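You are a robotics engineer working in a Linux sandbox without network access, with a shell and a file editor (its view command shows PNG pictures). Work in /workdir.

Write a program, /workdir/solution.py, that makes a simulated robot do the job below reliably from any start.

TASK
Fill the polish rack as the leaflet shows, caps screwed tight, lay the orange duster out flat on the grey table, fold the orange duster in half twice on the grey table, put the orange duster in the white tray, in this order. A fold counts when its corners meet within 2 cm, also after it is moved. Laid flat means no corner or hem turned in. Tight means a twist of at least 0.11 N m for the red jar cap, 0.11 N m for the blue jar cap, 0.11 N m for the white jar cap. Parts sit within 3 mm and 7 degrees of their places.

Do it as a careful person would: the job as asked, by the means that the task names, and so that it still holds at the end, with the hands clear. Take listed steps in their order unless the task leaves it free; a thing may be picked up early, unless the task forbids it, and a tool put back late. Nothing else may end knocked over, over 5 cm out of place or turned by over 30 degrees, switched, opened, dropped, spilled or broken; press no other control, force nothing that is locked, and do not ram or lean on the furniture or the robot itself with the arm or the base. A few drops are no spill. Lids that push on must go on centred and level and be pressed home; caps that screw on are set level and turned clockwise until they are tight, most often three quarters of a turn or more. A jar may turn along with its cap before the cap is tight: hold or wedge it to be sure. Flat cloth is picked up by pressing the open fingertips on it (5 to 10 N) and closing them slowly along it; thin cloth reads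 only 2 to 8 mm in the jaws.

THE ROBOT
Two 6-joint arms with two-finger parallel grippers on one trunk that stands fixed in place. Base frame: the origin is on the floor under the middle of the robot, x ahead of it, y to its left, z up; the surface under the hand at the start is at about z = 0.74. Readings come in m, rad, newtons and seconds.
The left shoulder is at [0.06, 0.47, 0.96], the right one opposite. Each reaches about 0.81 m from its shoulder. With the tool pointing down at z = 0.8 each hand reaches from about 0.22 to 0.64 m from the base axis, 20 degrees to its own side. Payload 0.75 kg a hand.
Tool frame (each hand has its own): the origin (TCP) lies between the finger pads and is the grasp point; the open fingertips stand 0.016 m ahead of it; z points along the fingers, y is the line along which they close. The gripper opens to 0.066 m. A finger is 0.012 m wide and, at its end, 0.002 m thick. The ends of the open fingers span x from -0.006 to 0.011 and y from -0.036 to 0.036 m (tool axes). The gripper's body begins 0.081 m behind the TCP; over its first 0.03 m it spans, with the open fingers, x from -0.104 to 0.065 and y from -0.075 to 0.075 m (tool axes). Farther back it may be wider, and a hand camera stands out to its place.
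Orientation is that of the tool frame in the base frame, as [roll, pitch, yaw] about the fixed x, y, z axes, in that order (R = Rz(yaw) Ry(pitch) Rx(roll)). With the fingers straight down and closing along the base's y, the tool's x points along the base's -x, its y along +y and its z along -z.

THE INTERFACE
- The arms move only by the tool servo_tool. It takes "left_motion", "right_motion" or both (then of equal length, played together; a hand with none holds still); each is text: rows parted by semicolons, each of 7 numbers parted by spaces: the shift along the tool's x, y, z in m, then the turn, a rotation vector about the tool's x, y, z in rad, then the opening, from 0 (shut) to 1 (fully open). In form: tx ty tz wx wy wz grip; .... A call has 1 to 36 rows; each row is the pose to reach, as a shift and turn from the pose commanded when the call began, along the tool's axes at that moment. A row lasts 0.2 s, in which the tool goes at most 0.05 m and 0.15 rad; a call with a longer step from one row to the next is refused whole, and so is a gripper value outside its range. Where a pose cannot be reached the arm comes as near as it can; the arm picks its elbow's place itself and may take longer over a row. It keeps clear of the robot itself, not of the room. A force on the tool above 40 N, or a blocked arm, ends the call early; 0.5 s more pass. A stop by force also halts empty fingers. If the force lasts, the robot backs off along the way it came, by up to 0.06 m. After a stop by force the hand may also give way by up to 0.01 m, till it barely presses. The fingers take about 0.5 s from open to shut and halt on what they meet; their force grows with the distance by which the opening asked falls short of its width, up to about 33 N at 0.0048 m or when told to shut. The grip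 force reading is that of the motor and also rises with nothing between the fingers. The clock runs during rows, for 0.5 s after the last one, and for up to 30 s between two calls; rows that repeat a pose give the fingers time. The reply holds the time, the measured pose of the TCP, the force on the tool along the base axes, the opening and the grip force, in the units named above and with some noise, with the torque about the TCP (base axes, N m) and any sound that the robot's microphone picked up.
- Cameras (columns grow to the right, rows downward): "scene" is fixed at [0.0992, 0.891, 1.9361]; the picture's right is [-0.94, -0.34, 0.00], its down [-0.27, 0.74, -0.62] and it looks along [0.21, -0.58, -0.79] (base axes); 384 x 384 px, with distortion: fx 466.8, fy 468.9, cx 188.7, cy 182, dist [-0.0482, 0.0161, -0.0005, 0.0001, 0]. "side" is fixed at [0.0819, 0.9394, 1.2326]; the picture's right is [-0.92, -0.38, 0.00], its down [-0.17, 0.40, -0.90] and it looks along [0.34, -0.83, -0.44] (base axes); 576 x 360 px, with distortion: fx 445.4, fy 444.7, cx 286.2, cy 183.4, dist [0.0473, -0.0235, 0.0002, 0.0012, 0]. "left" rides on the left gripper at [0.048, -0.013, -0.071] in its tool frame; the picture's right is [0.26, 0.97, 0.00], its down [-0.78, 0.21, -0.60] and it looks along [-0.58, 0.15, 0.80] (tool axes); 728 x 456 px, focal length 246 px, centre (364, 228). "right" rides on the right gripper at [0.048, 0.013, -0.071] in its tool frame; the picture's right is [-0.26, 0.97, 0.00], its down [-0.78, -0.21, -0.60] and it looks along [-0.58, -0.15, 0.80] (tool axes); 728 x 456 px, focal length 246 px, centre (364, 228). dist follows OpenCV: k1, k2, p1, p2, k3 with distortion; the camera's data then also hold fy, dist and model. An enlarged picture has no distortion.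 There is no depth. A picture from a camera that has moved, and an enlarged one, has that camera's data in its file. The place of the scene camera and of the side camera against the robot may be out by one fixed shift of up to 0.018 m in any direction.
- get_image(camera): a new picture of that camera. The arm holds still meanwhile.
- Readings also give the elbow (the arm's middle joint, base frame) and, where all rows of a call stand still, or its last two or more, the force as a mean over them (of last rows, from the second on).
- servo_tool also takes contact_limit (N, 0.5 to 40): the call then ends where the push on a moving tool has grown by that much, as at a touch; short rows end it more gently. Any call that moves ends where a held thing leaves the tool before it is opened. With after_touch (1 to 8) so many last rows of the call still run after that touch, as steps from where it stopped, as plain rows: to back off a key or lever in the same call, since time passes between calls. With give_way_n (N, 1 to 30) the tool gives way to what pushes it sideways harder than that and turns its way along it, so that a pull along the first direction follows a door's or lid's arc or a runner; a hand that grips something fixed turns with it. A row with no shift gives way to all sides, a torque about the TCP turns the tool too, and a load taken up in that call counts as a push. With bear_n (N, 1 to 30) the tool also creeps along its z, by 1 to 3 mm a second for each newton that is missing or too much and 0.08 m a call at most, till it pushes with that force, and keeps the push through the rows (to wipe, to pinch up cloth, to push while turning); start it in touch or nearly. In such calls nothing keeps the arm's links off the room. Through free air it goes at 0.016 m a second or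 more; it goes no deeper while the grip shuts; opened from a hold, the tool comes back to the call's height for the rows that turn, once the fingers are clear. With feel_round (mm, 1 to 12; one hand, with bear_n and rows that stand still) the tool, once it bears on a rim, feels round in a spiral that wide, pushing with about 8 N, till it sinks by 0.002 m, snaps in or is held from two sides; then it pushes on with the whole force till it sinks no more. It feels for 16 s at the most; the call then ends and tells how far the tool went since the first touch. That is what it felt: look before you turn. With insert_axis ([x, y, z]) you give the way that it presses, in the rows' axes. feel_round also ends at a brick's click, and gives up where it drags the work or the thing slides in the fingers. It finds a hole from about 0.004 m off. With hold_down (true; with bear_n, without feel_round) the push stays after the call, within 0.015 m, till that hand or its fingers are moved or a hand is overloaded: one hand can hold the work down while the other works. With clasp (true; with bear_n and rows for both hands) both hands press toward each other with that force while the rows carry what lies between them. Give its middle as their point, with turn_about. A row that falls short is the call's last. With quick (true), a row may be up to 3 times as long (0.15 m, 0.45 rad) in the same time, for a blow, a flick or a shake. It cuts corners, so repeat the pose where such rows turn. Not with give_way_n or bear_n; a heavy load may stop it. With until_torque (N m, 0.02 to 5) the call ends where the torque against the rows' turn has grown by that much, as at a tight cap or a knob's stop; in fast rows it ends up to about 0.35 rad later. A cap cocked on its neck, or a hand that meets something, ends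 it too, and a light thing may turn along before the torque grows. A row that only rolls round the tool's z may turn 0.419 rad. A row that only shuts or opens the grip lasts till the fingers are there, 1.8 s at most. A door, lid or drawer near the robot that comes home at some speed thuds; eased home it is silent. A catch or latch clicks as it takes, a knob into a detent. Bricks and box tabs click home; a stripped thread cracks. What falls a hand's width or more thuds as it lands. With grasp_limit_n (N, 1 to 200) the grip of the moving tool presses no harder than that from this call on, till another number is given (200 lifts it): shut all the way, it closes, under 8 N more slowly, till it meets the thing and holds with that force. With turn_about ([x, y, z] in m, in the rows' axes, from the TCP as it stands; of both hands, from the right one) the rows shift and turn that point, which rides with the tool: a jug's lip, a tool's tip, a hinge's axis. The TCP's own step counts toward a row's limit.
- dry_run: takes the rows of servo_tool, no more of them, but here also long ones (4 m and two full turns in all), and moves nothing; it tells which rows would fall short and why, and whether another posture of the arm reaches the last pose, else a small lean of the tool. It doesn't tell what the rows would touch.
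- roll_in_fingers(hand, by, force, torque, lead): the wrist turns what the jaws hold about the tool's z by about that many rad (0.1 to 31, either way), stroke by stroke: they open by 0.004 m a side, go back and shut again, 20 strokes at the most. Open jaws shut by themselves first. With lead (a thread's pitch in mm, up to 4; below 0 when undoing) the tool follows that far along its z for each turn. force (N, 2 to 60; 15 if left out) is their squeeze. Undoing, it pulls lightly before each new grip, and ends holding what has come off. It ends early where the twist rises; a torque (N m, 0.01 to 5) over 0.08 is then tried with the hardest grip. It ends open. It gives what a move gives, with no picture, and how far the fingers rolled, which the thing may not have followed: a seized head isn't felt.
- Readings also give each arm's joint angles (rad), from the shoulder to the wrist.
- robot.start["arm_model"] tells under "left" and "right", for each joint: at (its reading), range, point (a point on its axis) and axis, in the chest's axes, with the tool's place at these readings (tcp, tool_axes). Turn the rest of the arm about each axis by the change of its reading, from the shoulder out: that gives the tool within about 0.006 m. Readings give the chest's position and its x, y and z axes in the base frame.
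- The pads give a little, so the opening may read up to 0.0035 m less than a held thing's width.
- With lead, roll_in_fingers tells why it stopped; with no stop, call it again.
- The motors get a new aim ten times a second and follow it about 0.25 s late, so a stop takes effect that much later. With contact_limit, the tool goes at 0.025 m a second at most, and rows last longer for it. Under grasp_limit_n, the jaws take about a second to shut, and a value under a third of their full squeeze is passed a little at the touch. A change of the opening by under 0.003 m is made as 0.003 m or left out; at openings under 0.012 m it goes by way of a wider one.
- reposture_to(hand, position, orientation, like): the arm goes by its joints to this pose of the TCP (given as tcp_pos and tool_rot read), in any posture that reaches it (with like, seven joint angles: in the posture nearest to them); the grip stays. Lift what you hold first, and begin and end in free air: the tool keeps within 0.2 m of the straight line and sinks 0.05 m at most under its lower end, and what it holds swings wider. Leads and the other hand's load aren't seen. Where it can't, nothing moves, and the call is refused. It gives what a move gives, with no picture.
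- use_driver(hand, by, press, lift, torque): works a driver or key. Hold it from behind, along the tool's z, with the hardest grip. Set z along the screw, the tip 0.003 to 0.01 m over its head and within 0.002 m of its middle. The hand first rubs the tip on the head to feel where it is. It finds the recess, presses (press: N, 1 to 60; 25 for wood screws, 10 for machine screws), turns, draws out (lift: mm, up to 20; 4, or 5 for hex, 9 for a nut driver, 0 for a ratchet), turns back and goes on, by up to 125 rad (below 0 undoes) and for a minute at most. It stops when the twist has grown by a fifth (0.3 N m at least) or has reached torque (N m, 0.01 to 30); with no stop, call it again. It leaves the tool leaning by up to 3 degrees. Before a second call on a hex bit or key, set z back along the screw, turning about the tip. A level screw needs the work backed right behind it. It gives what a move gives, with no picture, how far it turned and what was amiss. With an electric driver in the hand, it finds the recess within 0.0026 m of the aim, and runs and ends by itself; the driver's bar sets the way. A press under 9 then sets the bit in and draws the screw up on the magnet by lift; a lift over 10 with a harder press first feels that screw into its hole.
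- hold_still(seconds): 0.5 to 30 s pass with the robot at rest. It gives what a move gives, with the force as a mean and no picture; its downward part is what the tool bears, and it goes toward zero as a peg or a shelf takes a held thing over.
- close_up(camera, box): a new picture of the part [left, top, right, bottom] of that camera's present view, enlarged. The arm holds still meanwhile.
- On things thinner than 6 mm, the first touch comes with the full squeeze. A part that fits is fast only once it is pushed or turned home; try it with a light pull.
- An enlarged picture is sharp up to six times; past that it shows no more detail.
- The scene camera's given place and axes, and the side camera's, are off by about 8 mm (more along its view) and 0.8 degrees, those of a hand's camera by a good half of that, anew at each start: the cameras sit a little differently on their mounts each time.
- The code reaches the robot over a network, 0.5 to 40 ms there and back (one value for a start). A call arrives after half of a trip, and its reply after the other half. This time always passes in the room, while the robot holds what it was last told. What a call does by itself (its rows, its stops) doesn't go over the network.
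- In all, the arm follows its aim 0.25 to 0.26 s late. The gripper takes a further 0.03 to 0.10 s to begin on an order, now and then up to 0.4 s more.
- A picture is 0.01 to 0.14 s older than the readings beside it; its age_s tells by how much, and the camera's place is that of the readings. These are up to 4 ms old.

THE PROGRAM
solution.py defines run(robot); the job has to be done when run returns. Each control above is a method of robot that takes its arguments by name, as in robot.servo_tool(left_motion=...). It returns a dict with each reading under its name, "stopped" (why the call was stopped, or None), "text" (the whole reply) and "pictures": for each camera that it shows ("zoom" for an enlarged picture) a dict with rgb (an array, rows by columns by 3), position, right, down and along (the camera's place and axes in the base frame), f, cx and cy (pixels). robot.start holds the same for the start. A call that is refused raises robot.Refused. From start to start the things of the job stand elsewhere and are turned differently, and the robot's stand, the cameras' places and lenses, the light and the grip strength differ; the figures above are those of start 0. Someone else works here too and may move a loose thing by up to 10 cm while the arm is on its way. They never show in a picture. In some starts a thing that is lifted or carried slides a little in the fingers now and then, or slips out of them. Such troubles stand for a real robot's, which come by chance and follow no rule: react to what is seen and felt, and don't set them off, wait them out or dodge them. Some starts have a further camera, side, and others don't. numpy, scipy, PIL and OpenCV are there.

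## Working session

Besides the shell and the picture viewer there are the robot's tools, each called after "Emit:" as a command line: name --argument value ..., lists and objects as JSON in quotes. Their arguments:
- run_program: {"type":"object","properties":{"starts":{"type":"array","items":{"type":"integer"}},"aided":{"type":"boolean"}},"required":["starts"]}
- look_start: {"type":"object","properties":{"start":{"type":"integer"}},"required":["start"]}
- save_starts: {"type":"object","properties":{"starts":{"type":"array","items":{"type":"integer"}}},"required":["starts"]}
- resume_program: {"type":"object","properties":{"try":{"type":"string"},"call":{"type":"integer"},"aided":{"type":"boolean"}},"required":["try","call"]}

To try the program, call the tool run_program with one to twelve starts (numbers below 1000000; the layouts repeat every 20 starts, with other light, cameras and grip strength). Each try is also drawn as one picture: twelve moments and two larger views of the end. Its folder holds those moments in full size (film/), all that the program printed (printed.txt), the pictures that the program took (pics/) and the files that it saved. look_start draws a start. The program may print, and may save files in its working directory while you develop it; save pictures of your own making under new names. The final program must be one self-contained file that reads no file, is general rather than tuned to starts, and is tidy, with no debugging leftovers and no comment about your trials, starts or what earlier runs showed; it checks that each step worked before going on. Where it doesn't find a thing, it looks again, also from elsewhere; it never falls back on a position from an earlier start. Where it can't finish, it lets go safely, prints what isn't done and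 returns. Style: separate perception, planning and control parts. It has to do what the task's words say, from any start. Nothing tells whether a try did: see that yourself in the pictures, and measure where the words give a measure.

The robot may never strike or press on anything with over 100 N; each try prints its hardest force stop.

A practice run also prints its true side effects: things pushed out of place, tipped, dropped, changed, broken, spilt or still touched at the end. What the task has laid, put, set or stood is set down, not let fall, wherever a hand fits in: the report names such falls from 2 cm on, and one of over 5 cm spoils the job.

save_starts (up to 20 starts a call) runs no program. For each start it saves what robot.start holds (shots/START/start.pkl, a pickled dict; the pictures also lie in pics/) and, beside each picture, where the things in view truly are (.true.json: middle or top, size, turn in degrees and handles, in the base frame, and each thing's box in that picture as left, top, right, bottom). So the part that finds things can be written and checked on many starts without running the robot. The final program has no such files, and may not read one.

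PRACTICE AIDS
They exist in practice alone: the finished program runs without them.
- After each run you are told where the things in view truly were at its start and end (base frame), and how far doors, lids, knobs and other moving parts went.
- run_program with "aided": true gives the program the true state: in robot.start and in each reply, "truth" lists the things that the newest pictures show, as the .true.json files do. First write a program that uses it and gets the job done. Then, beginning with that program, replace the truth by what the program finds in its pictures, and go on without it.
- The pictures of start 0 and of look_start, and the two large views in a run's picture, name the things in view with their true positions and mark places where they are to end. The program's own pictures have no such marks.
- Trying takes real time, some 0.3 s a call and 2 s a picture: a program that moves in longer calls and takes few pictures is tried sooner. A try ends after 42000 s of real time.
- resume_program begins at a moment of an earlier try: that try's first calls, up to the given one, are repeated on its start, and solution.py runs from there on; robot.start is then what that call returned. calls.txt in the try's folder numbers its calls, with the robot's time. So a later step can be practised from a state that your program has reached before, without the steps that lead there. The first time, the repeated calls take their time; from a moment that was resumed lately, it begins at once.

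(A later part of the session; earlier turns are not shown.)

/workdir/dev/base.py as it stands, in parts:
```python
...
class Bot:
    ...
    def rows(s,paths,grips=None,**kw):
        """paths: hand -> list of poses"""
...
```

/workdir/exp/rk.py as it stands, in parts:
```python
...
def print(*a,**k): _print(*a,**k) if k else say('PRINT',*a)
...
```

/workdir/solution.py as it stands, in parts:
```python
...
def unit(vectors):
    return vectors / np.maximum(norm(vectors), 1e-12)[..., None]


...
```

Emit:
run_program --starts '[620,621,622,623,624,625,626,627,628,629,630,631]' --aided true

```text
start 620: the program ran to its end; ended at 3184 s after 1321 calls; force stops 2, the hardest at 40 N; side effects: wash tub was pushed out of place; duster is still touched; picture: runs/124_start620/film.png
truly, at the start (base frame, m): coarse compound jar middle [0.435, 0.398, 0.773], turned -90.0 degrees; fine compound jar middle [0.435, 0.336, 0.773], turned -90.0 degrees; finish compound jar middle [0.435, 0.46, 0.773], turned -90.0 degrees; rough sanding block middle [0.4, 0.243, 0.774], turned -90.0 degrees; smooth sanding block middle [0.4, 0.289, 0.774], turned -90.0 degrees; red jar cap middle [0.365, 0.336, 0.753], turned 90.0 degrees; blue jar cap middle [0.318, 0.485, 0.752], turned -142.0 degrees; white jar cap middle [0.365, 0.398, 0.753], turned 90.0 degrees; orange duster middle [0.37, -0.2, 0.764], its own corners [[0.382, -0.18, 0.747], [0.447, -0.255, 0.75], [0.416, -0.161, 0.789], [0.269, -0.097, 0.782]], 31% lying open; grey table top [0.598, 0.045, 0.74], turned -90.0 degrees; linen tray top [0.657, -0.304, 0.744], turned -96.0 degrees; blue dish middle [0.398, -0.204, 0.755], turned -86.0 degrees; hard rubber board middle [0.46, 0.355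, 0.743], turned -90.0 degrees; beech polish rack middle [0.53, 0.355, 0.759], turned -90.0 degrees; white tray middle [0.657, -0.304, 0.752], turned -96.0 degrees
truly, at the end (base frame, m): coarse compound jar middle [0.435, 0.398, 0.773], turned -90.0 degrees; fine compound jar middle [0.435, 0.336, 0.773], turned -90.0 degrees; finish compound jar middle [0.435, 0.46, 0.773], turned -90.0 degrees; rough sanding block middle [0.4, 0.243, 0.774], turned -90.0 degrees; smooth sanding block middle [0.4, 0.289, 0.774], turned -90.0 degrees; red jar cap middle [0.365, 0.336, 0.753], turned 90.0 degrees; blue jar cap middle [0.318, 0.485, 0.752], turned -142.0 degrees; white jar cap middle [0.365, 0.398, 0.753], turned 90.0 degrees; orange duster middle [0.401, 0.042, 0.745], its own corners [[0.325, -0.114, 0.745], [0.42, 0.097, 0.743], [0.44, 0.227, 0.752], [0.564, -0.016, 0.743]], 78% lying open; grey table top [0.598, 0.045, 0.74], turned -90.0 degrees; linen tray top [0.627, -0.301, 0.744], turned -96.0 degrees; blue dish middle [0.385, -0.307, 0.755], turned -90.0 degrees; polish leaflet middle [0.825, 0.045, 0.873], turned -90.0 degrees; white tray middle [0.627, -0.301, 0.752], turned -96.0 degrees; beech polish rack middle [0.53, 0.355, 0.759], turned -90.0 degrees; hard rubber board middle [0.46, 0.355, 0.743], turned -90.0 degrees

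start 621: the program ran to its end; ended at 3146 s after 1320 calls; force stops 1, the hardest at 46 N; side effects: none; picture: runs/124_start621/film.png
truly, at the start (base frame, m): coarse compound jar middle [0.435, 0.398, 0.773], turned -90.0 degrees; fine compound jar middle [0.435, 0.336, 0.773], turned -90.0 degrees; finish compound jar middle [0.373, 0.519, 0.769], turned 89.0 degrees; rough sanding block middle [0.4, 0.243, 0.774], turned -90.0 degrees; smooth sanding block middle [0.4, 0.289, 0.774], turned -90.0 degrees; red jar cap middle [0.365, 0.336, 0.753], turned 90.0 degrees; blue jar cap middle [0.452, 0.461, 0.753], turned -164.0 degrees; white jar cap middle [0.365, 0.398, 0.753], turned 90.0 degrees; orange duster middle [0.371, -0.273, 0.764], its own corners [[0.386, -0.255, 0.747], [0.439, -0.339, 0.75], [0.423, -0.242, 0.789], [0.288, -0.155, 0.782]], 31% lying open; grey table top [0.598, 0.045, 0.74], turned -90.0 degrees; linen tray top [0.649, -0.305, 0.744], turned -82.0 degrees; hard rubber board middle [0.46, 0.355, 0.743], turned -90.0 degrees; beech polish rack middle [0.53, 0.355, 0.759], turned -90.0 degrees; blue dish middle [0.398, -0.282, 0.755], turned -95.0 degrees
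truly, at the end (base frame, m): coarse compound jar middle [0.435, 0.398, 0.773], turned -90.0 degrees; fine compound jar middle [0.435, 0.336, 0.773], turned -90.0 degrees; finish compound jar middle [0.373, 0.519, 0.769], turned 89.0 degrees; rough sanding block middle [0.4, 0.243, 0.774], turned -91.0 degrees; smooth sanding block middle [0.403, 0.284, 0.774], turned -104.0 degrees; red jar cap middle [0.365, 0.336, 0.753], turned 90.0 degrees; blue jar cap middle [0.452, 0.461, 0.753], turned -164.0 degrees; white jar cap middle [0.365, 0.398, 0.753], turned 90.0 degrees; orange duster middle [0.403, 0.035, 0.746], its own corners [[0.448, -0.109, 0.743], [0.463, 0.162, 0.743], [0.474, 0.176, 0.749], [0.468, -0.101, 0.746]], 52% lying open; grey table top [0.598, 0.045, 0.74], turned -90.0 degrees; linen tray top [0.616, -0.305, 0.744], turned -99.0 degrees; hard rubber board middle [0.46, 0.355, 0.743], turned -90.0 degrees; blue dish middle [0.375, -0.31, 0.755], turned -92.0 degrees; beech polish rack middle [0.53, 0.355, 0.759], turned -90.0 degrees

start 622: the program ran to its end; ended at 3051 s after 1298 calls; force stops 1, the hardest at 40 N; side effects: none; picture: runs/124_start622/film.png
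truly, at the start (base frame, m): coarse compound jar middle [0.485, 0.348, 0.773], turned -90.0 degrees; fine compound jar middle [0.485, 0.286, 0.773], turned -90.0 degrees; finish compound jar middle [0.445, 0.443, 0.773], turned -45.0 degrees; rough sanding block middle [0.45, 0.193, 0.774], turned -90.0 degrees; smooth sanding block middle [0.45, 0.239, 0.774], turned -90.0 degrees; red jar cap middle [0.415, 0.286, 0.753], turned 90.0 degrees; blue jar cap middle [0.362, 0.444, 0.751], turned -52.0 degrees; white jar cap middle [0.415, 0.348, 0.753], turned 90.0 degrees; orange duster middle [0.409, -0.369, 0.764], its own corners [[0.42, -0.349, 0.747], [0.489, -0.419, 0.75], [0.453, -0.327, 0.789], [0.303, -0.271, 0.782]], 31% lying open; grey table top [0.648, -0.005, 0.74], turned -90.0 degrees; linen tray top [0.695, -0.39, 0.744], turned -89.0 degrees; hard rubber board middle [0.51, 0.305, 0.743], turned -90.0 degrees; beech polish rack middle [0.58, 0.305, 0.759], turned -90.0 degrees
truly, at the end (base frame, m): coarse compound jar middle [0.485, 0.348, 0.773], turned -90.0 degrees; fine compound jar middle [0.485, 0.286, 0.773], turned -90.0 degrees; finish compound jar middle [0.445, 0.443, 0.773], turned -45.0 degrees; rough sanding block middle [0.45, 0.193, 0.774], turned -90.0 degrees; smooth sanding block middle [0.45, 0.239, 0.774], turned -90.0 degrees; red jar cap middle [0.415, 0.286, 0.753], turned 90.0 degrees; blue jar cap middle [0.362, 0.444, 0.751], turned -52.0 degrees; white jar cap middle [0.415, 0.348, 0.753], turned 90.0 degrees; orange duster middle [0.595, -0.106, 0.752], its own corners [[0.556, -0.055, 0.77], [0.54, -0.037, 0.744], [0.535, -0.026, 0.751], [0.535, -0.032, 0.758]], 28% lying open; grey table top [0.648, -0.005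, 0.74], turned -90.0 degrees; linen tray top [0.69, -0.375, 0.744], turned -97.0 degrees; blue dish middle [0.437, -0.372, 0.755], turned -83.0 degrees; hard rubber board middle [0.51, 0.305, 0.743], turned -90.0 degrees

start 623: the program ran to its end; ended at 3240 s after 1370 calls; force stops 0; side effects: duster is still touched; picture: runs/124_start623/film.png
truly, at the start (base frame, m): coarse compound jar middle [0.485, 0.348, 0.773], turned -90.0 degrees; fine compound jar middle [0.485, 0.286, 0.773], turned -90.0 degrees; finish compound jar middle [0.487, 0.426, 0.773], turned 33.0 degrees; rough sanding block middle [0.45, 0.193, 0.774], turned -90.0 degrees; smooth sanding block middle [0.45, 0.239, 0.774], turned -90.0 degrees; red jar cap middle [0.415, 0.286, 0.753], turned 90.0 degrees; blue jar cap middle [0.396, 0.398, 0.753], turned -22.0 degrees; white jar cap middle [0.415, 0.348, 0.753], turned 90.0 degrees; orange duster middle [0.421, -0.36, 0.764], its own corners [[0.435, -0.342, 0.747], [0.493, -0.422, 0.75], [0.471, -0.326, 0.789], [0.331, -0.248, 0.782]], 32% lying open; grey table top [0.648, -0.005, 0.74], turned -90.0 degrees; linen tray top [0.684, -0.386, 0.744], turned -90.0 degrees; hard rubber board middle [0.51, 0.305, 0.743], turned -90.0 degrees; blue dish middle [0.448, -0.367, 0.755], turned -91.0 degrees; beech polish rack middle [0.58, 0.305, 0.759], turned -90.0 degrees
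truly, at the end (base frame, m): coarse compound jar middle [0.485, 0.348, 0.773], turned -90.0 degrees; fine compound jar middle [0.485, 0.286, 0.773], turned -90.0 degrees; finish compound jar middle [0.487, 0.426, 0.773], turned 33.0 degrees; rough sanding block middle [0.45, 0.193, 0.774], turned -90.0 degrees; smooth sanding block middle [0.45, 0.239, 0.774], turned -90.0 degrees; red jar cap middle [0.415, 0.286, 0.753], turned 90.0 degrees; blue jar cap middle [0.396, 0.398, 0.753], turned -22.0 degrees; white jar cap middle [0.415, 0.348, 0.753], turned 90.0 degrees; orange duster middle [0.57, -0.1, 0.757], its own corners [[0.582, -0.05, 0.754], [0.458, -0.037, 0.743], [0.546, 0.006, 0.748], [0.562, -0.061, 0.759]], 31% lying open; grey table top [0.648, -0.005, 0.74], turned -90.0 degrees; linen tray top [0.692, -0.36, 0.744], turned -95.0 degrees; polish leaflet middle [0.875, -0.005, 0.873], turned -90.0 degrees; white tray middle [0.692, -0.36, 0.752], turned -95.0 degrees; blue dish middle [0.448, -0.367, 0.755], turned -91.0 degrees; beech polish rack middle [0.58, 0.305, 0.759], turned -90.0 degrees; hard rubber board middle [0.51, 0.305, 0.743], turned -90.0 degrees

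start 624: the program ran to its end; ended at 3067 s after 1324 calls; force stops 0; side effects: none; picture: runs/124_start624/film.png
truly, at the start (base frame, m): coarse compound jar middle [0.435, 0.298, 0.773], turned -90.0 degrees; fine compound jar middle [0.435, 0.236, 0.773], turned -90.0 degrees; finish compound jar middle [0.307, 0.325, 0.77], turned 62.0 degrees; rough sanding block middle [0.4, 0.143, 0.774], turned -90.0 degrees; smooth sanding block middle [0.4, 0.189, 0.774], turned -90.0 degrees; red jar cap middle [0.365, 0.236, 0.753], turned 90.0 degrees; blue jar cap middle [0.444, 0.403, 0.753], turned -163.0 degrees; white jar cap middle [0.365, 0.298, 0.753], turned 90.0 degrees; orange duster middle [0.369, -0.39, 0.764], its own corners [[0.382, -0.372, 0.747], [0.442, -0.451, 0.75], [0.418, -0.355, 0.789], [0.276, -0.28, 0.782]], 32% lying open; grey table top [0.598, -0.055, 0.74], turned -90.0 degrees; linen tray top [0.653, -0.408, 0.744], turned -96.0 degrees; blue dish middle [0.397, -0.397, 0.755], turned -90.0 degrees; hard rubber board middle [0.46, 0.255, 0.743], turned -90.0 degrees; beech polish rack middle [0.53, 0.255, 0.759], turned -90.0 degrees
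truly, at the end (base frame, m): coarse compound jar middle [0.435, 0.298, 0.773], turned -90.0 degrees; fine compound jar middle [0.435, 0.236, 0.773], turned -90.0 degrees; finish compound jar middle [0.307, 0.325, 0.77], turned 62.0 degrees; rough sanding block middle [0.4, 0.143, 0.774], turned -90.0 degrees; smooth sanding block middle [0.4, 0.189, 0.774], turned -90.0 degrees; red jar cap middle [0.365, 0.236, 0.753], turned 90.0 degrees; blue jar cap middle [0.444, 0.403, 0.753], turned -163.0 degrees; white jar cap middle [0.365, 0.298, 0.753], turned 90.0 degrees; orange duster middle [0.645, -0.386, 0.756], its own corners [[0.587, -0.312, 0.752], [0.599, -0.313, 0.747], [0.599, -0.313, 0.764], [0.585, -0.31, 0.757]], 28% lying open; grey table top [0.598, -0.055, 0.74], turned -90.0 degrees; linen tray top [0.637, -0.39, 0.744], turned -95.0 degrees; blue dish middle [0.396, -0.397, 0.755], turned -90.0 degrees

start 625: the program ran to its end; ended at 3079 s after 1322 calls; force stops 0; side effects: none; picture: runs/124_start625/film.png
truly, at the start (base frame, m): coarse compound jar middle [0.438, 0.432, 0.773], turned 67.0 degrees; fine compound jar middle [0.435, 0.336, 0.773], turned -90.0 degrees; finish compound jar middle [0.441, 0.516, 0.77], turned -77.0 degrees; rough sanding block middle [0.4, 0.243, 0.774], turned -90.0 degrees; smooth sanding block middle [0.4, 0.289, 0.774], turned -90.0 degrees; red jar cap middle [0.365, 0.336, 0.753], turned 90.0 degrees; blue jar cap middle [0.338, 0.488, 0.753], turned 113.0 degrees; white jar cap middle [0.365, 0.398, 0.753], turned 90.0 degrees; orange duster middle [0.354, -0.295, 0.764], its own corners [[0.369, -0.277, 0.747], [0.425, -0.359, 0.75], [0.406, -0.262, 0.789], [0.267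, -0.18, 0.782]], 32% lying open; grey table top [0.598, 0.045, 0.74], turned -90.0 degrees; linen tray top [0.649, -0.317, 0.744], turned -75.0 degrees; blue dish middle [0.382, -0.303, 0.755], turned -93.0 degrees; hard rubber board middle [0.46, 0.355, 0.743], turned -90.0 degrees; beech polish rack middle [0.53, 0.355, 0.759], turned -90.0 degrees
truly, at the end (base frame, m): coarse compound jar middle [0.438, 0.432, 0.773], turned 67.0 degrees; fine compound jar middle [0.435, 0.336, 0.773], turned -90.0 degrees; finish compound jar middle [0.441, 0.516, 0.77], turned -77.0 degrees; rough sanding block middle [0.4, 0.243, 0.774], turned -90.0 degrees; smooth sanding block middle [0.4, 0.289, 0.774], turned -90.0 degrees; red jar cap middle [0.365, 0.336, 0.753], turned 90.0 degrees; blue jar cap middle [0.338, 0.488, 0.753], turned 113.0 degrees; white jar cap middle [0.365, 0.398, 0.753], turned 90.0 degrees; orange duster middle [0.626, -0.307, 0.756], its own corners [[0.572, -0.234, 0.752], [0.572, -0.228, 0.764], [0.591, -0.228, 0.768], [0.58, -0.231, 0.747]], 28% lying open; grey table top [0.598, 0.045, 0.74], turned -90.0 degrees; linen tray top [0.618, -0.299, 0.744], turned -99.0 degrees; hard rubber board middle [0.46, 0.355, 0.743], turned -90.0 degrees; blue dish middle [0.383, -0.294, 0.755], turned -91.0 degrees; beech polish rack middle [0.53, 0.355, 0.759], turned -90.0 degrees

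start 626: the program ran to its end; ended at 3419 s after 1414 calls; force stops 0; side effects: wash tub was pushed out of place; duster is still touched; picture: runs/124_start626/film.png
truly, at the start (base frame, m): coarse compound jar middle [0.472, 0.376, 0.773], turned 147.0 degrees; fine compound jar middle [0.485, 0.286, 0.773], turned -90.0 degrees; finish compound jar middle [0.472, 0.439, 0.773], turned 147.0 degrees; rough sanding block middle [0.45, 0.193, 0.774], turned -90.0 degrees; smooth sanding block middle [0.45, 0.239, 0.774], turned -90.0 degrees; red jar cap middle [0.415, 0.286, 0.753], turned 90.0 degrees; blue jar cap middle [0.367, 0.413, 0.752], turned 105.0 degrees; white jar cap middle [0.415, 0.348, 0.753], turned 90.0 degrees; orange duster middle [0.406, -0.215, 0.764], its own corners [[0.421, -0.197, 0.747], [0.477, -0.278, 0.75], [0.457, -0.182, 0.789], [0.319, -0.1, 0.782]], 32% lying open; grey table top [0.648, -0.005, 0.74], turned -90.0 degrees; linen tray top [0.699, -0.365, 0.744], turned -104.0 degrees; blue dish middle [0.434, -0.222, 0.755], turned -92.0 degrees; hard rubber board middle [0.51, 0.305, 0.743], turned -90.0 degrees; beech polish rack middle [0.58, 0.305, 0.759], turned -90.0 degrees
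truly, at the end (base frame, m): coarse compound jar middle [0.472, 0.376, 0.773], turned 147.0 degrees; fine compound jar middle [0.485, 0.286, 0.773], turned -90.0 degrees; finish compound jar middle [0.472, 0.439, 0.773], turned 147.0 degrees; rough sanding block middle [0.45, 0.193, 0.774], turned -90.0 degrees; smooth sanding block middle [0.45, 0.239, 0.774], turned -90.0 degrees; red jar cap middle [0.415, 0.286, 0.753], turned 90.0 degrees; blue jar cap middle [0.367, 0.413, 0.752], turned 105.0 degrees; white jar cap middle [0.415, 0.348, 0.753], turned 90.0 degrees; orange duster middle [0.475, -0.052, 0.744], its own corners [[0.347, 0.088, 0.754], [0.347, -0.167, 0.767], [0.571, -0.197, 0.743], [0.582, 0.081, 0.743]], 93% lying open; grey table top [0.648, -0.005, 0.74], turned -90.0 degrees; linen tray top [0.662, -0.359, 0.744], turned -99.0 degrees; blue dish middle [0.42, -0.362, 0.755], turned -91.0 degrees; hard rubber board middle [0.51, 0.305, 0.743], turned -90.0 degrees; beech polish rack middle [0.58, 0.305, 0.759], turned -90.0 degrees; white tray middle [0.662, -0.359, 0.752], turned -99.0 degrees

start 627: the program ran to its end; ended at 3156 s after 1296 calls; force stops 1, the hardest at 40 N; side effects: none; picture: runs/124_start627/film.png
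truly, at the start (base frame, m): coarse compound jar middle [0.485, 0.348, 0.773], turned -90.0 degrees; fine compound jar middle [0.485, 0.286, 0.773], turned -90.0 degrees; finish compound jar middle [0.492, 0.459, 0.771], turned 99.0 degrees; rough sanding block middle [0.45, 0.193, 0.774], turned -90.0 degrees; smooth sanding block middle [0.45, 0.239, 0.774], turned -90.0 degrees; red jar cap middle [0.415, 0.286, 0.753], turned 90.0 degrees; blue jar cap middle [0.406, 0.444, 0.753], turned -120.0 degrees; white jar cap middle [0.43, 0.389, 0.753], turned -86.0 degrees; orange duster middle [0.408, -0.352, 0.764], its own corners [[0.422, -0.334, 0.747], [0.479, -0.415, 0.75], [0.459, -0.319, 0.789], [0.319, -0.239, 0.782]], 32% lying open; grey table top [0.648, -0.005, 0.74], turned -90.0 degrees; linen tray top [0.708, -0.382, 0.744], turned -71.0 degrees; hard rubber board middle [0.51, 0.305, 0.743], turned -90.0 degrees; beech polish rack middle [0.58, 0.305, 0.759], turned -90.0 degrees; blue dish middle [0.435, -0.36, 0.755], turned -92.0 degrees
truly, at the end (base frame, m): coarse compound jar middle [0.485, 0.348, 0.773], turned -90.0 degrees; fine compound jar middle [0.485, 0.286, 0.773], turned -90.0 degrees; finish compound jar middle [0.492, 0.459, 0.771], turned 98.0 degrees; rough sanding block middle [0.45, 0.193, 0.774], turned -90.0 degrees; smooth sanding block middle [0.45, 0.239, 0.774], turned -90.0 degrees; red jar cap middle [0.415, 0.286, 0.753], turned 90.0 degrees; blue jar cap middle [0.406, 0.444, 0.753], turned -120.0 degrees; white jar cap middle [0.43, 0.389, 0.753], turned -86.0 degrees; orange duster middle [0.402, -0.013, 0.746], its own corners [[0.449, -0.162, 0.743], [0.473, -0.14, 0.743], [0.459, 0.133, 0.743], [0.464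, 0.114, 0.743]], 53% lying open; grey table top [0.648, -0.005, 0.74], turned -90.0 degrees; linen tray top [0.678, -0.352, 0.744], turned -97.0 degrees; blue dish middle [0.435, -0.362, 0.755], turned -92.0 degrees

start 628: the program ran to its end; ended at 3053 s after 1245 calls; force stops 2, the hardest at 52 N; side effects: wash tub was pushed out of place; picture: runs/124_start628/film.png
truly, at the start (base frame, m): coarse compound jar middle [0.435, 0.398, 0.773], turned -90.0 degrees; fine compound jar middle [0.435, 0.336, 0.773], turned -90.0 degrees; finish compound jar middle [0.447, 0.494, 0.773], turned -64.0 degrees; rough sanding block middle [0.4, 0.243, 0.774], turned -90.0 degrees; smooth sanding block middle [0.4, 0.289, 0.774], turned -90.0 degrees; red jar cap middle [0.365, 0.336, 0.753], turned 90.0 degrees; blue jar cap middle [0.319, 0.5, 0.751], turned 70.0 degrees; white jar cap middle [0.379, 0.425, 0.753], turned 113.0 degrees; orange duster middle [0.38, -0.173, 0.764], its own corners [[0.394, -0.155, 0.747], [0.452, -0.235, 0.75], [0.43, -0.139, 0.789], [0.29, -0.061, 0.782]], 32% lying open; grey table top [0.598, 0.045, 0.74], turned -90.0 degrees; linen tray top [0.65, -0.311, 0.744], turned -96.0 degrees; blue dish middle [0.408, -0.18, 0.755], turned -91.0 degrees; hard rubber board middle [0.46, 0.355, 0.743], turned -90.0 degrees; beech polish rack middle [0.53, 0.355, 0.759], turned -90.0 degrees; white tray middle [0.65, -0.311, 0.752], turned -96.0 degrees
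truly, at the end (base frame, m): coarse compound jar middle [0.435, 0.398, 0.773], turned -90.0 degrees; fine compound jar middle [0.435, 0.336, 0.773], turned -90.0 degrees; finish compound jar middle [0.447, 0.494, 0.773], turned -64.0 degrees; rough sanding block middle [0.4, 0.243, 0.774], turned -90.0 degrees; smooth sanding block middle [0.4, 0.289, 0.774], turned -90.0 degrees; red jar cap middle [0.365, 0.336, 0.753], turned 90.0 degrees; blue jar cap middle [0.319, 0.5, 0.751], turned 70.0 degrees; white jar cap middle [0.379, 0.425, 0.753], turned 113.0 degrees; orange duster middle [0.399, 0.039, 0.747], its own corners [[0.452, 0.171, 0.744], [0.463, 0.18, 0.743], [0.463, -0.096, 0.757], [0.437, -0.084, 0.742]], 52% lying open; grey table top [0.598, 0.045, 0.74], turned -90.0 degrees; linen tray top [0.65, -0.311, 0.744], turned -96.0 degrees; blue dish middle [0.379, -0.315, 0.755], turned -91.0 degrees; hard rubber board middle [0.46, 0.355, 0.743], turned -90.0 degrees; beech polish rack middle [0.53, 0.355, 0.759], turned -90.0 degrees

start 629: the program ran to its end; ended at 3047 s after 1241 calls; force stops 0; side effects: duster is still touched; picture: runs/124_start629/film.png
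truly, at the start (base frame, m): coarse compound jar middle [0.485, 0.348, 0.773], turned -90.0 degrees; fine compound jar middle [0.485, 0.286, 0.773], turned -90.0 degrees; finish compound jar middle [0.485, 0.41, 0.773], turned -90.0 degrees; rough sanding block middle [0.45, 0.193, 0.774], turned -90.0 degrees; smooth sanding block middle [0.361, 0.422, 0.768], turned 2.0 degrees; red jar cap middle [0.415, 0.286, 0.753], turned 90.0 degrees; blue jar cap middle [0.424, 0.406, 0.753], turned -121.0 degrees; white jar cap middle [0.415, 0.348, 0.753], turned 90.0 degrees; orange duster middle [0.411, -0.347, 0.764], its own corners [[0.425, -0.328, 0.747], [0.483, -0.409, 0.75], [0.461, -0.313, 0.789], [0.321, -0.234, 0.782]], 32% lying open; grey table top [0.648, -0.005, 0.74], turned -90.0 degrees; linen tray top [0.708, -0.368, 0.744], turned -101.0 degrees; hard rubber board middle [0.51, 0.305, 0.743], turned -90.0 degrees; blue dish middle [0.439, -0.354, 0.755], turned -91.0 degrees; beech polish rack middle [0.58, 0.305, 0.759], turned -90.0 degrees
truly, at the end (base frame, m): coarse compound jar middle [0.485, 0.348, 0.773], turned -90.0 degrees; fine compound jar middle [0.485, 0.286, 0.773], turned -90.0 degrees; finish compound jar middle [0.485, 0.41, 0.773], turned -90.0 degrees; rough sanding block middle [0.45, 0.193, 0.774], turned -90.0 degrees; smooth sanding block middle [0.361, 0.422, 0.768], turned 2.0 degrees; red jar cap middle [0.415, 0.286, 0.753], turned 90.0 degrees; blue jar cap middle [0.424, 0.406, 0.753], turned -121.0 degrees; white jar cap middle [0.415, 0.348, 0.753], turned 90.0 degrees; orange duster middle [0.422, -0.005, 0.748], its own corners [[0.358, 0.077, 0.742], [0.454, 0.166, 0.751], [0.592, -0.072, 0.743], [0.354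, -0.184, 0.774]], 81% lying open; grey table top [0.648, -0.005, 0.74], turned -90.0 degrees; linen tray top [0.675, -0.357, 0.744], turned -97.0 degrees; blue dish middle [0.446, -0.338, 0.755], turned -91.0 degrees; hard rubber board middle [0.51, 0.305, 0.743], turned -90.0 degrees; beech polish rack middle [0.58, 0.305, 0.759], turned -90.0 degrees; white tray middle [0.675, -0.357, 0.752], turned -97.0 degrees

start 630: the program ran to its end; ended at 3193 s after 1354 calls; force stops 1, the hardest at 40 N; side effects: duster is still touched; picture: runs/124_start630/film.png
truly, at the start (base frame, m): coarse compound jar middle [0.435, 0.398, 0.773], turned -90.0 degrees; fine compound jar middle [0.435, 0.336, 0.773], turned -90.0 degrees; finish compound jar middle [0.435, 0.46, 0.773], turned -90.0 degrees; rough sanding block middle [0.4, 0.243, 0.774], turned -90.0 degrees; smooth sanding block middle [0.4, 0.289, 0.774], turned -90.0 degrees; red jar cap middle [0.365, 0.336, 0.753], turned 90.0 degrees; blue jar cap middle [0.366, 0.486, 0.753], turned 161.0 degrees; white jar cap middle [0.365, 0.398, 0.753], turned 90.0 degrees; orange duster middle [0.376, -0.31, 0.764], its own corners [[0.391, -0.293, 0.747], [0.445, -0.376, 0.75], [0.428, -0.279, 0.789], [0.291, -0.194, 0.782]], 32% lying open; grey table top [0.598, 0.045, 0.74], turned -90.0 degrees; linen tray top [0.659, -0.329, 0.744], turned -84.0 degrees; hard rubber board middle [0.46, 0.355, 0.743], turned -90.0 degrees; beech polish rack middle [0.53, 0.355, 0.759], turned -90.0 degrees; blue dish middle [0.403, -0.318, 0.755], turned -94.0 degrees
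truly, at the end (base frame, m): coarse compound jar middle [0.435, 0.398, 0.773], turned -90.0 degrees; fine compound jar middle [0.435, 0.336, 0.773], turned -90.0 degrees; finish compound jar middle [0.435, 0.46, 0.773], turned -90.0 degrees; rough sanding block middle [0.4, 0.243, 0.774], turned -90.0 degrees; smooth sanding block middle [0.404, 0.304, 0.774], turned -102.0 degrees; red jar cap middle [0.365, 0.336, 0.753], turned 90.0 degrees; blue jar cap middle [0.366, 0.486, 0.753], turned 161.0 degrees; white jar cap middle [0.365, 0.398, 0.753], turned 90.0 degrees; orange duster middle [0.358, -0.057, 0.983], its own corners [[0.43, -0.018, 1.084], [0.408, -0.034, 0.937], [0.397, -0.112, 0.826], [0.354, 0.022, 0.899]], 19% lying open; grey table top [0.598, 0.045, 0.74], turned -90.0 degrees; linen tray top [0.643, -0.302, 0.744], turned -98.0 degrees; blue dish middle [0.403, -0.322, 0.755], turned -93.0 degrees

start 631: the program ran to its end; ended at 3266 s after 1369 calls; force stops 1, the hardest at 40 N; side effects: wash tub was pushed out of place; duster is still touched; picture: runs/124_start631/film.png
truly, at the start (base frame, m): coarse compound jar middle [0.485, 0.348, 0.773], turned -90.0 degrees; fine compound jar middle [0.485, 0.286, 0.773], turned -90.0 degrees; finish compound jar middle [0.356, 0.437, 0.77], turned 83.0 degrees; rough sanding block middle [0.45, 0.193, 0.774], turned -90.0 degrees; smooth sanding block middle [0.45, 0.239, 0.774], turned -90.0 degrees; red jar cap middle [0.415, 0.286, 0.753], turned 90.0 degrees; blue jar cap middle [0.415, 0.41, 0.753], turned 90.0 degrees; white jar cap middle [0.415, 0.348, 0.753], turned 90.0 degrees; orange duster middle [0.405, -0.29, 0.764], its own corners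 [[0.418, -0.272, 0.747], [0.478, -0.351, 0.75], [0.454, -0.255, 0.789], [0.313, -0.179, 0.782]], 32% lying open; grey table top [0.648, -0.005, 0.74], turned -90.0 degrees; linen tray top [0.695, -0.361, 0.744], turned -99.0 degrees; blue dish middle [0.432, -0.297, 0.755], turned -90.0 degrees; hard rubber board middle [0.51, 0.305, 0.743], turned -90.0 degrees; beech polish rack middle [0.58, 0.305, 0.759], turned -90.0 degrees; white tray middle [0.695, -0.361, 0.752], turned -99.0 degrees
truly, at the end (base frame, m): coarse compound jar middle [0.485, 0.348, 0.773], turned -90.0 degrees; fine compound jar middle [0.485, 0.286, 0.773], turned -90.0 degrees; finish compound jar middle [0.356, 0.437, 0.77], turned 83.0 degrees; rough sanding block middle [0.45, 0.193, 0.774], turned -90.0 degrees; smooth sanding block middle [0.45, 0.239, 0.774], turned -90.0 degrees; red jar cap middle [0.415, 0.286, 0.753], turned 90.0 degrees; blue jar cap middle [0.415, 0.41, 0.753], turned 90.0 degrees; white jar cap middle [0.415, 0.348, 0.753], turned 90.0 degrees; orange duster middle [0.412, -0.041, 0.747], its own corners [[0.469, -0.183, 0.748], [0.48, 0.092, 0.748], [0.458, 0.104, 0.743], [0.457, -0.154, 0.742]], 50% lying open; grey table top [0.648, -0.005, 0.74], turned -90.0 degrees; linen tray top [0.674, -0.354, 0.744], turned -97.0 degrees; blue dish middle [0.432, -0.359, 0.755], turned -89.0 degrees; hard rubber board middle [0.51, 0.305, 0.743], turned -90.0 degrees; beech polish rack middle [0.58, 0.305, 0.759], turned -90.0 degrees; white tray middle [0.674, -0.354, 0.752], turned -97.0 degrees
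```

```bash
cd /workdir && cp dev/final_v120.py solution.py && sync && cat runs/124*/rec.txt | wc -l
```

```text
104
```

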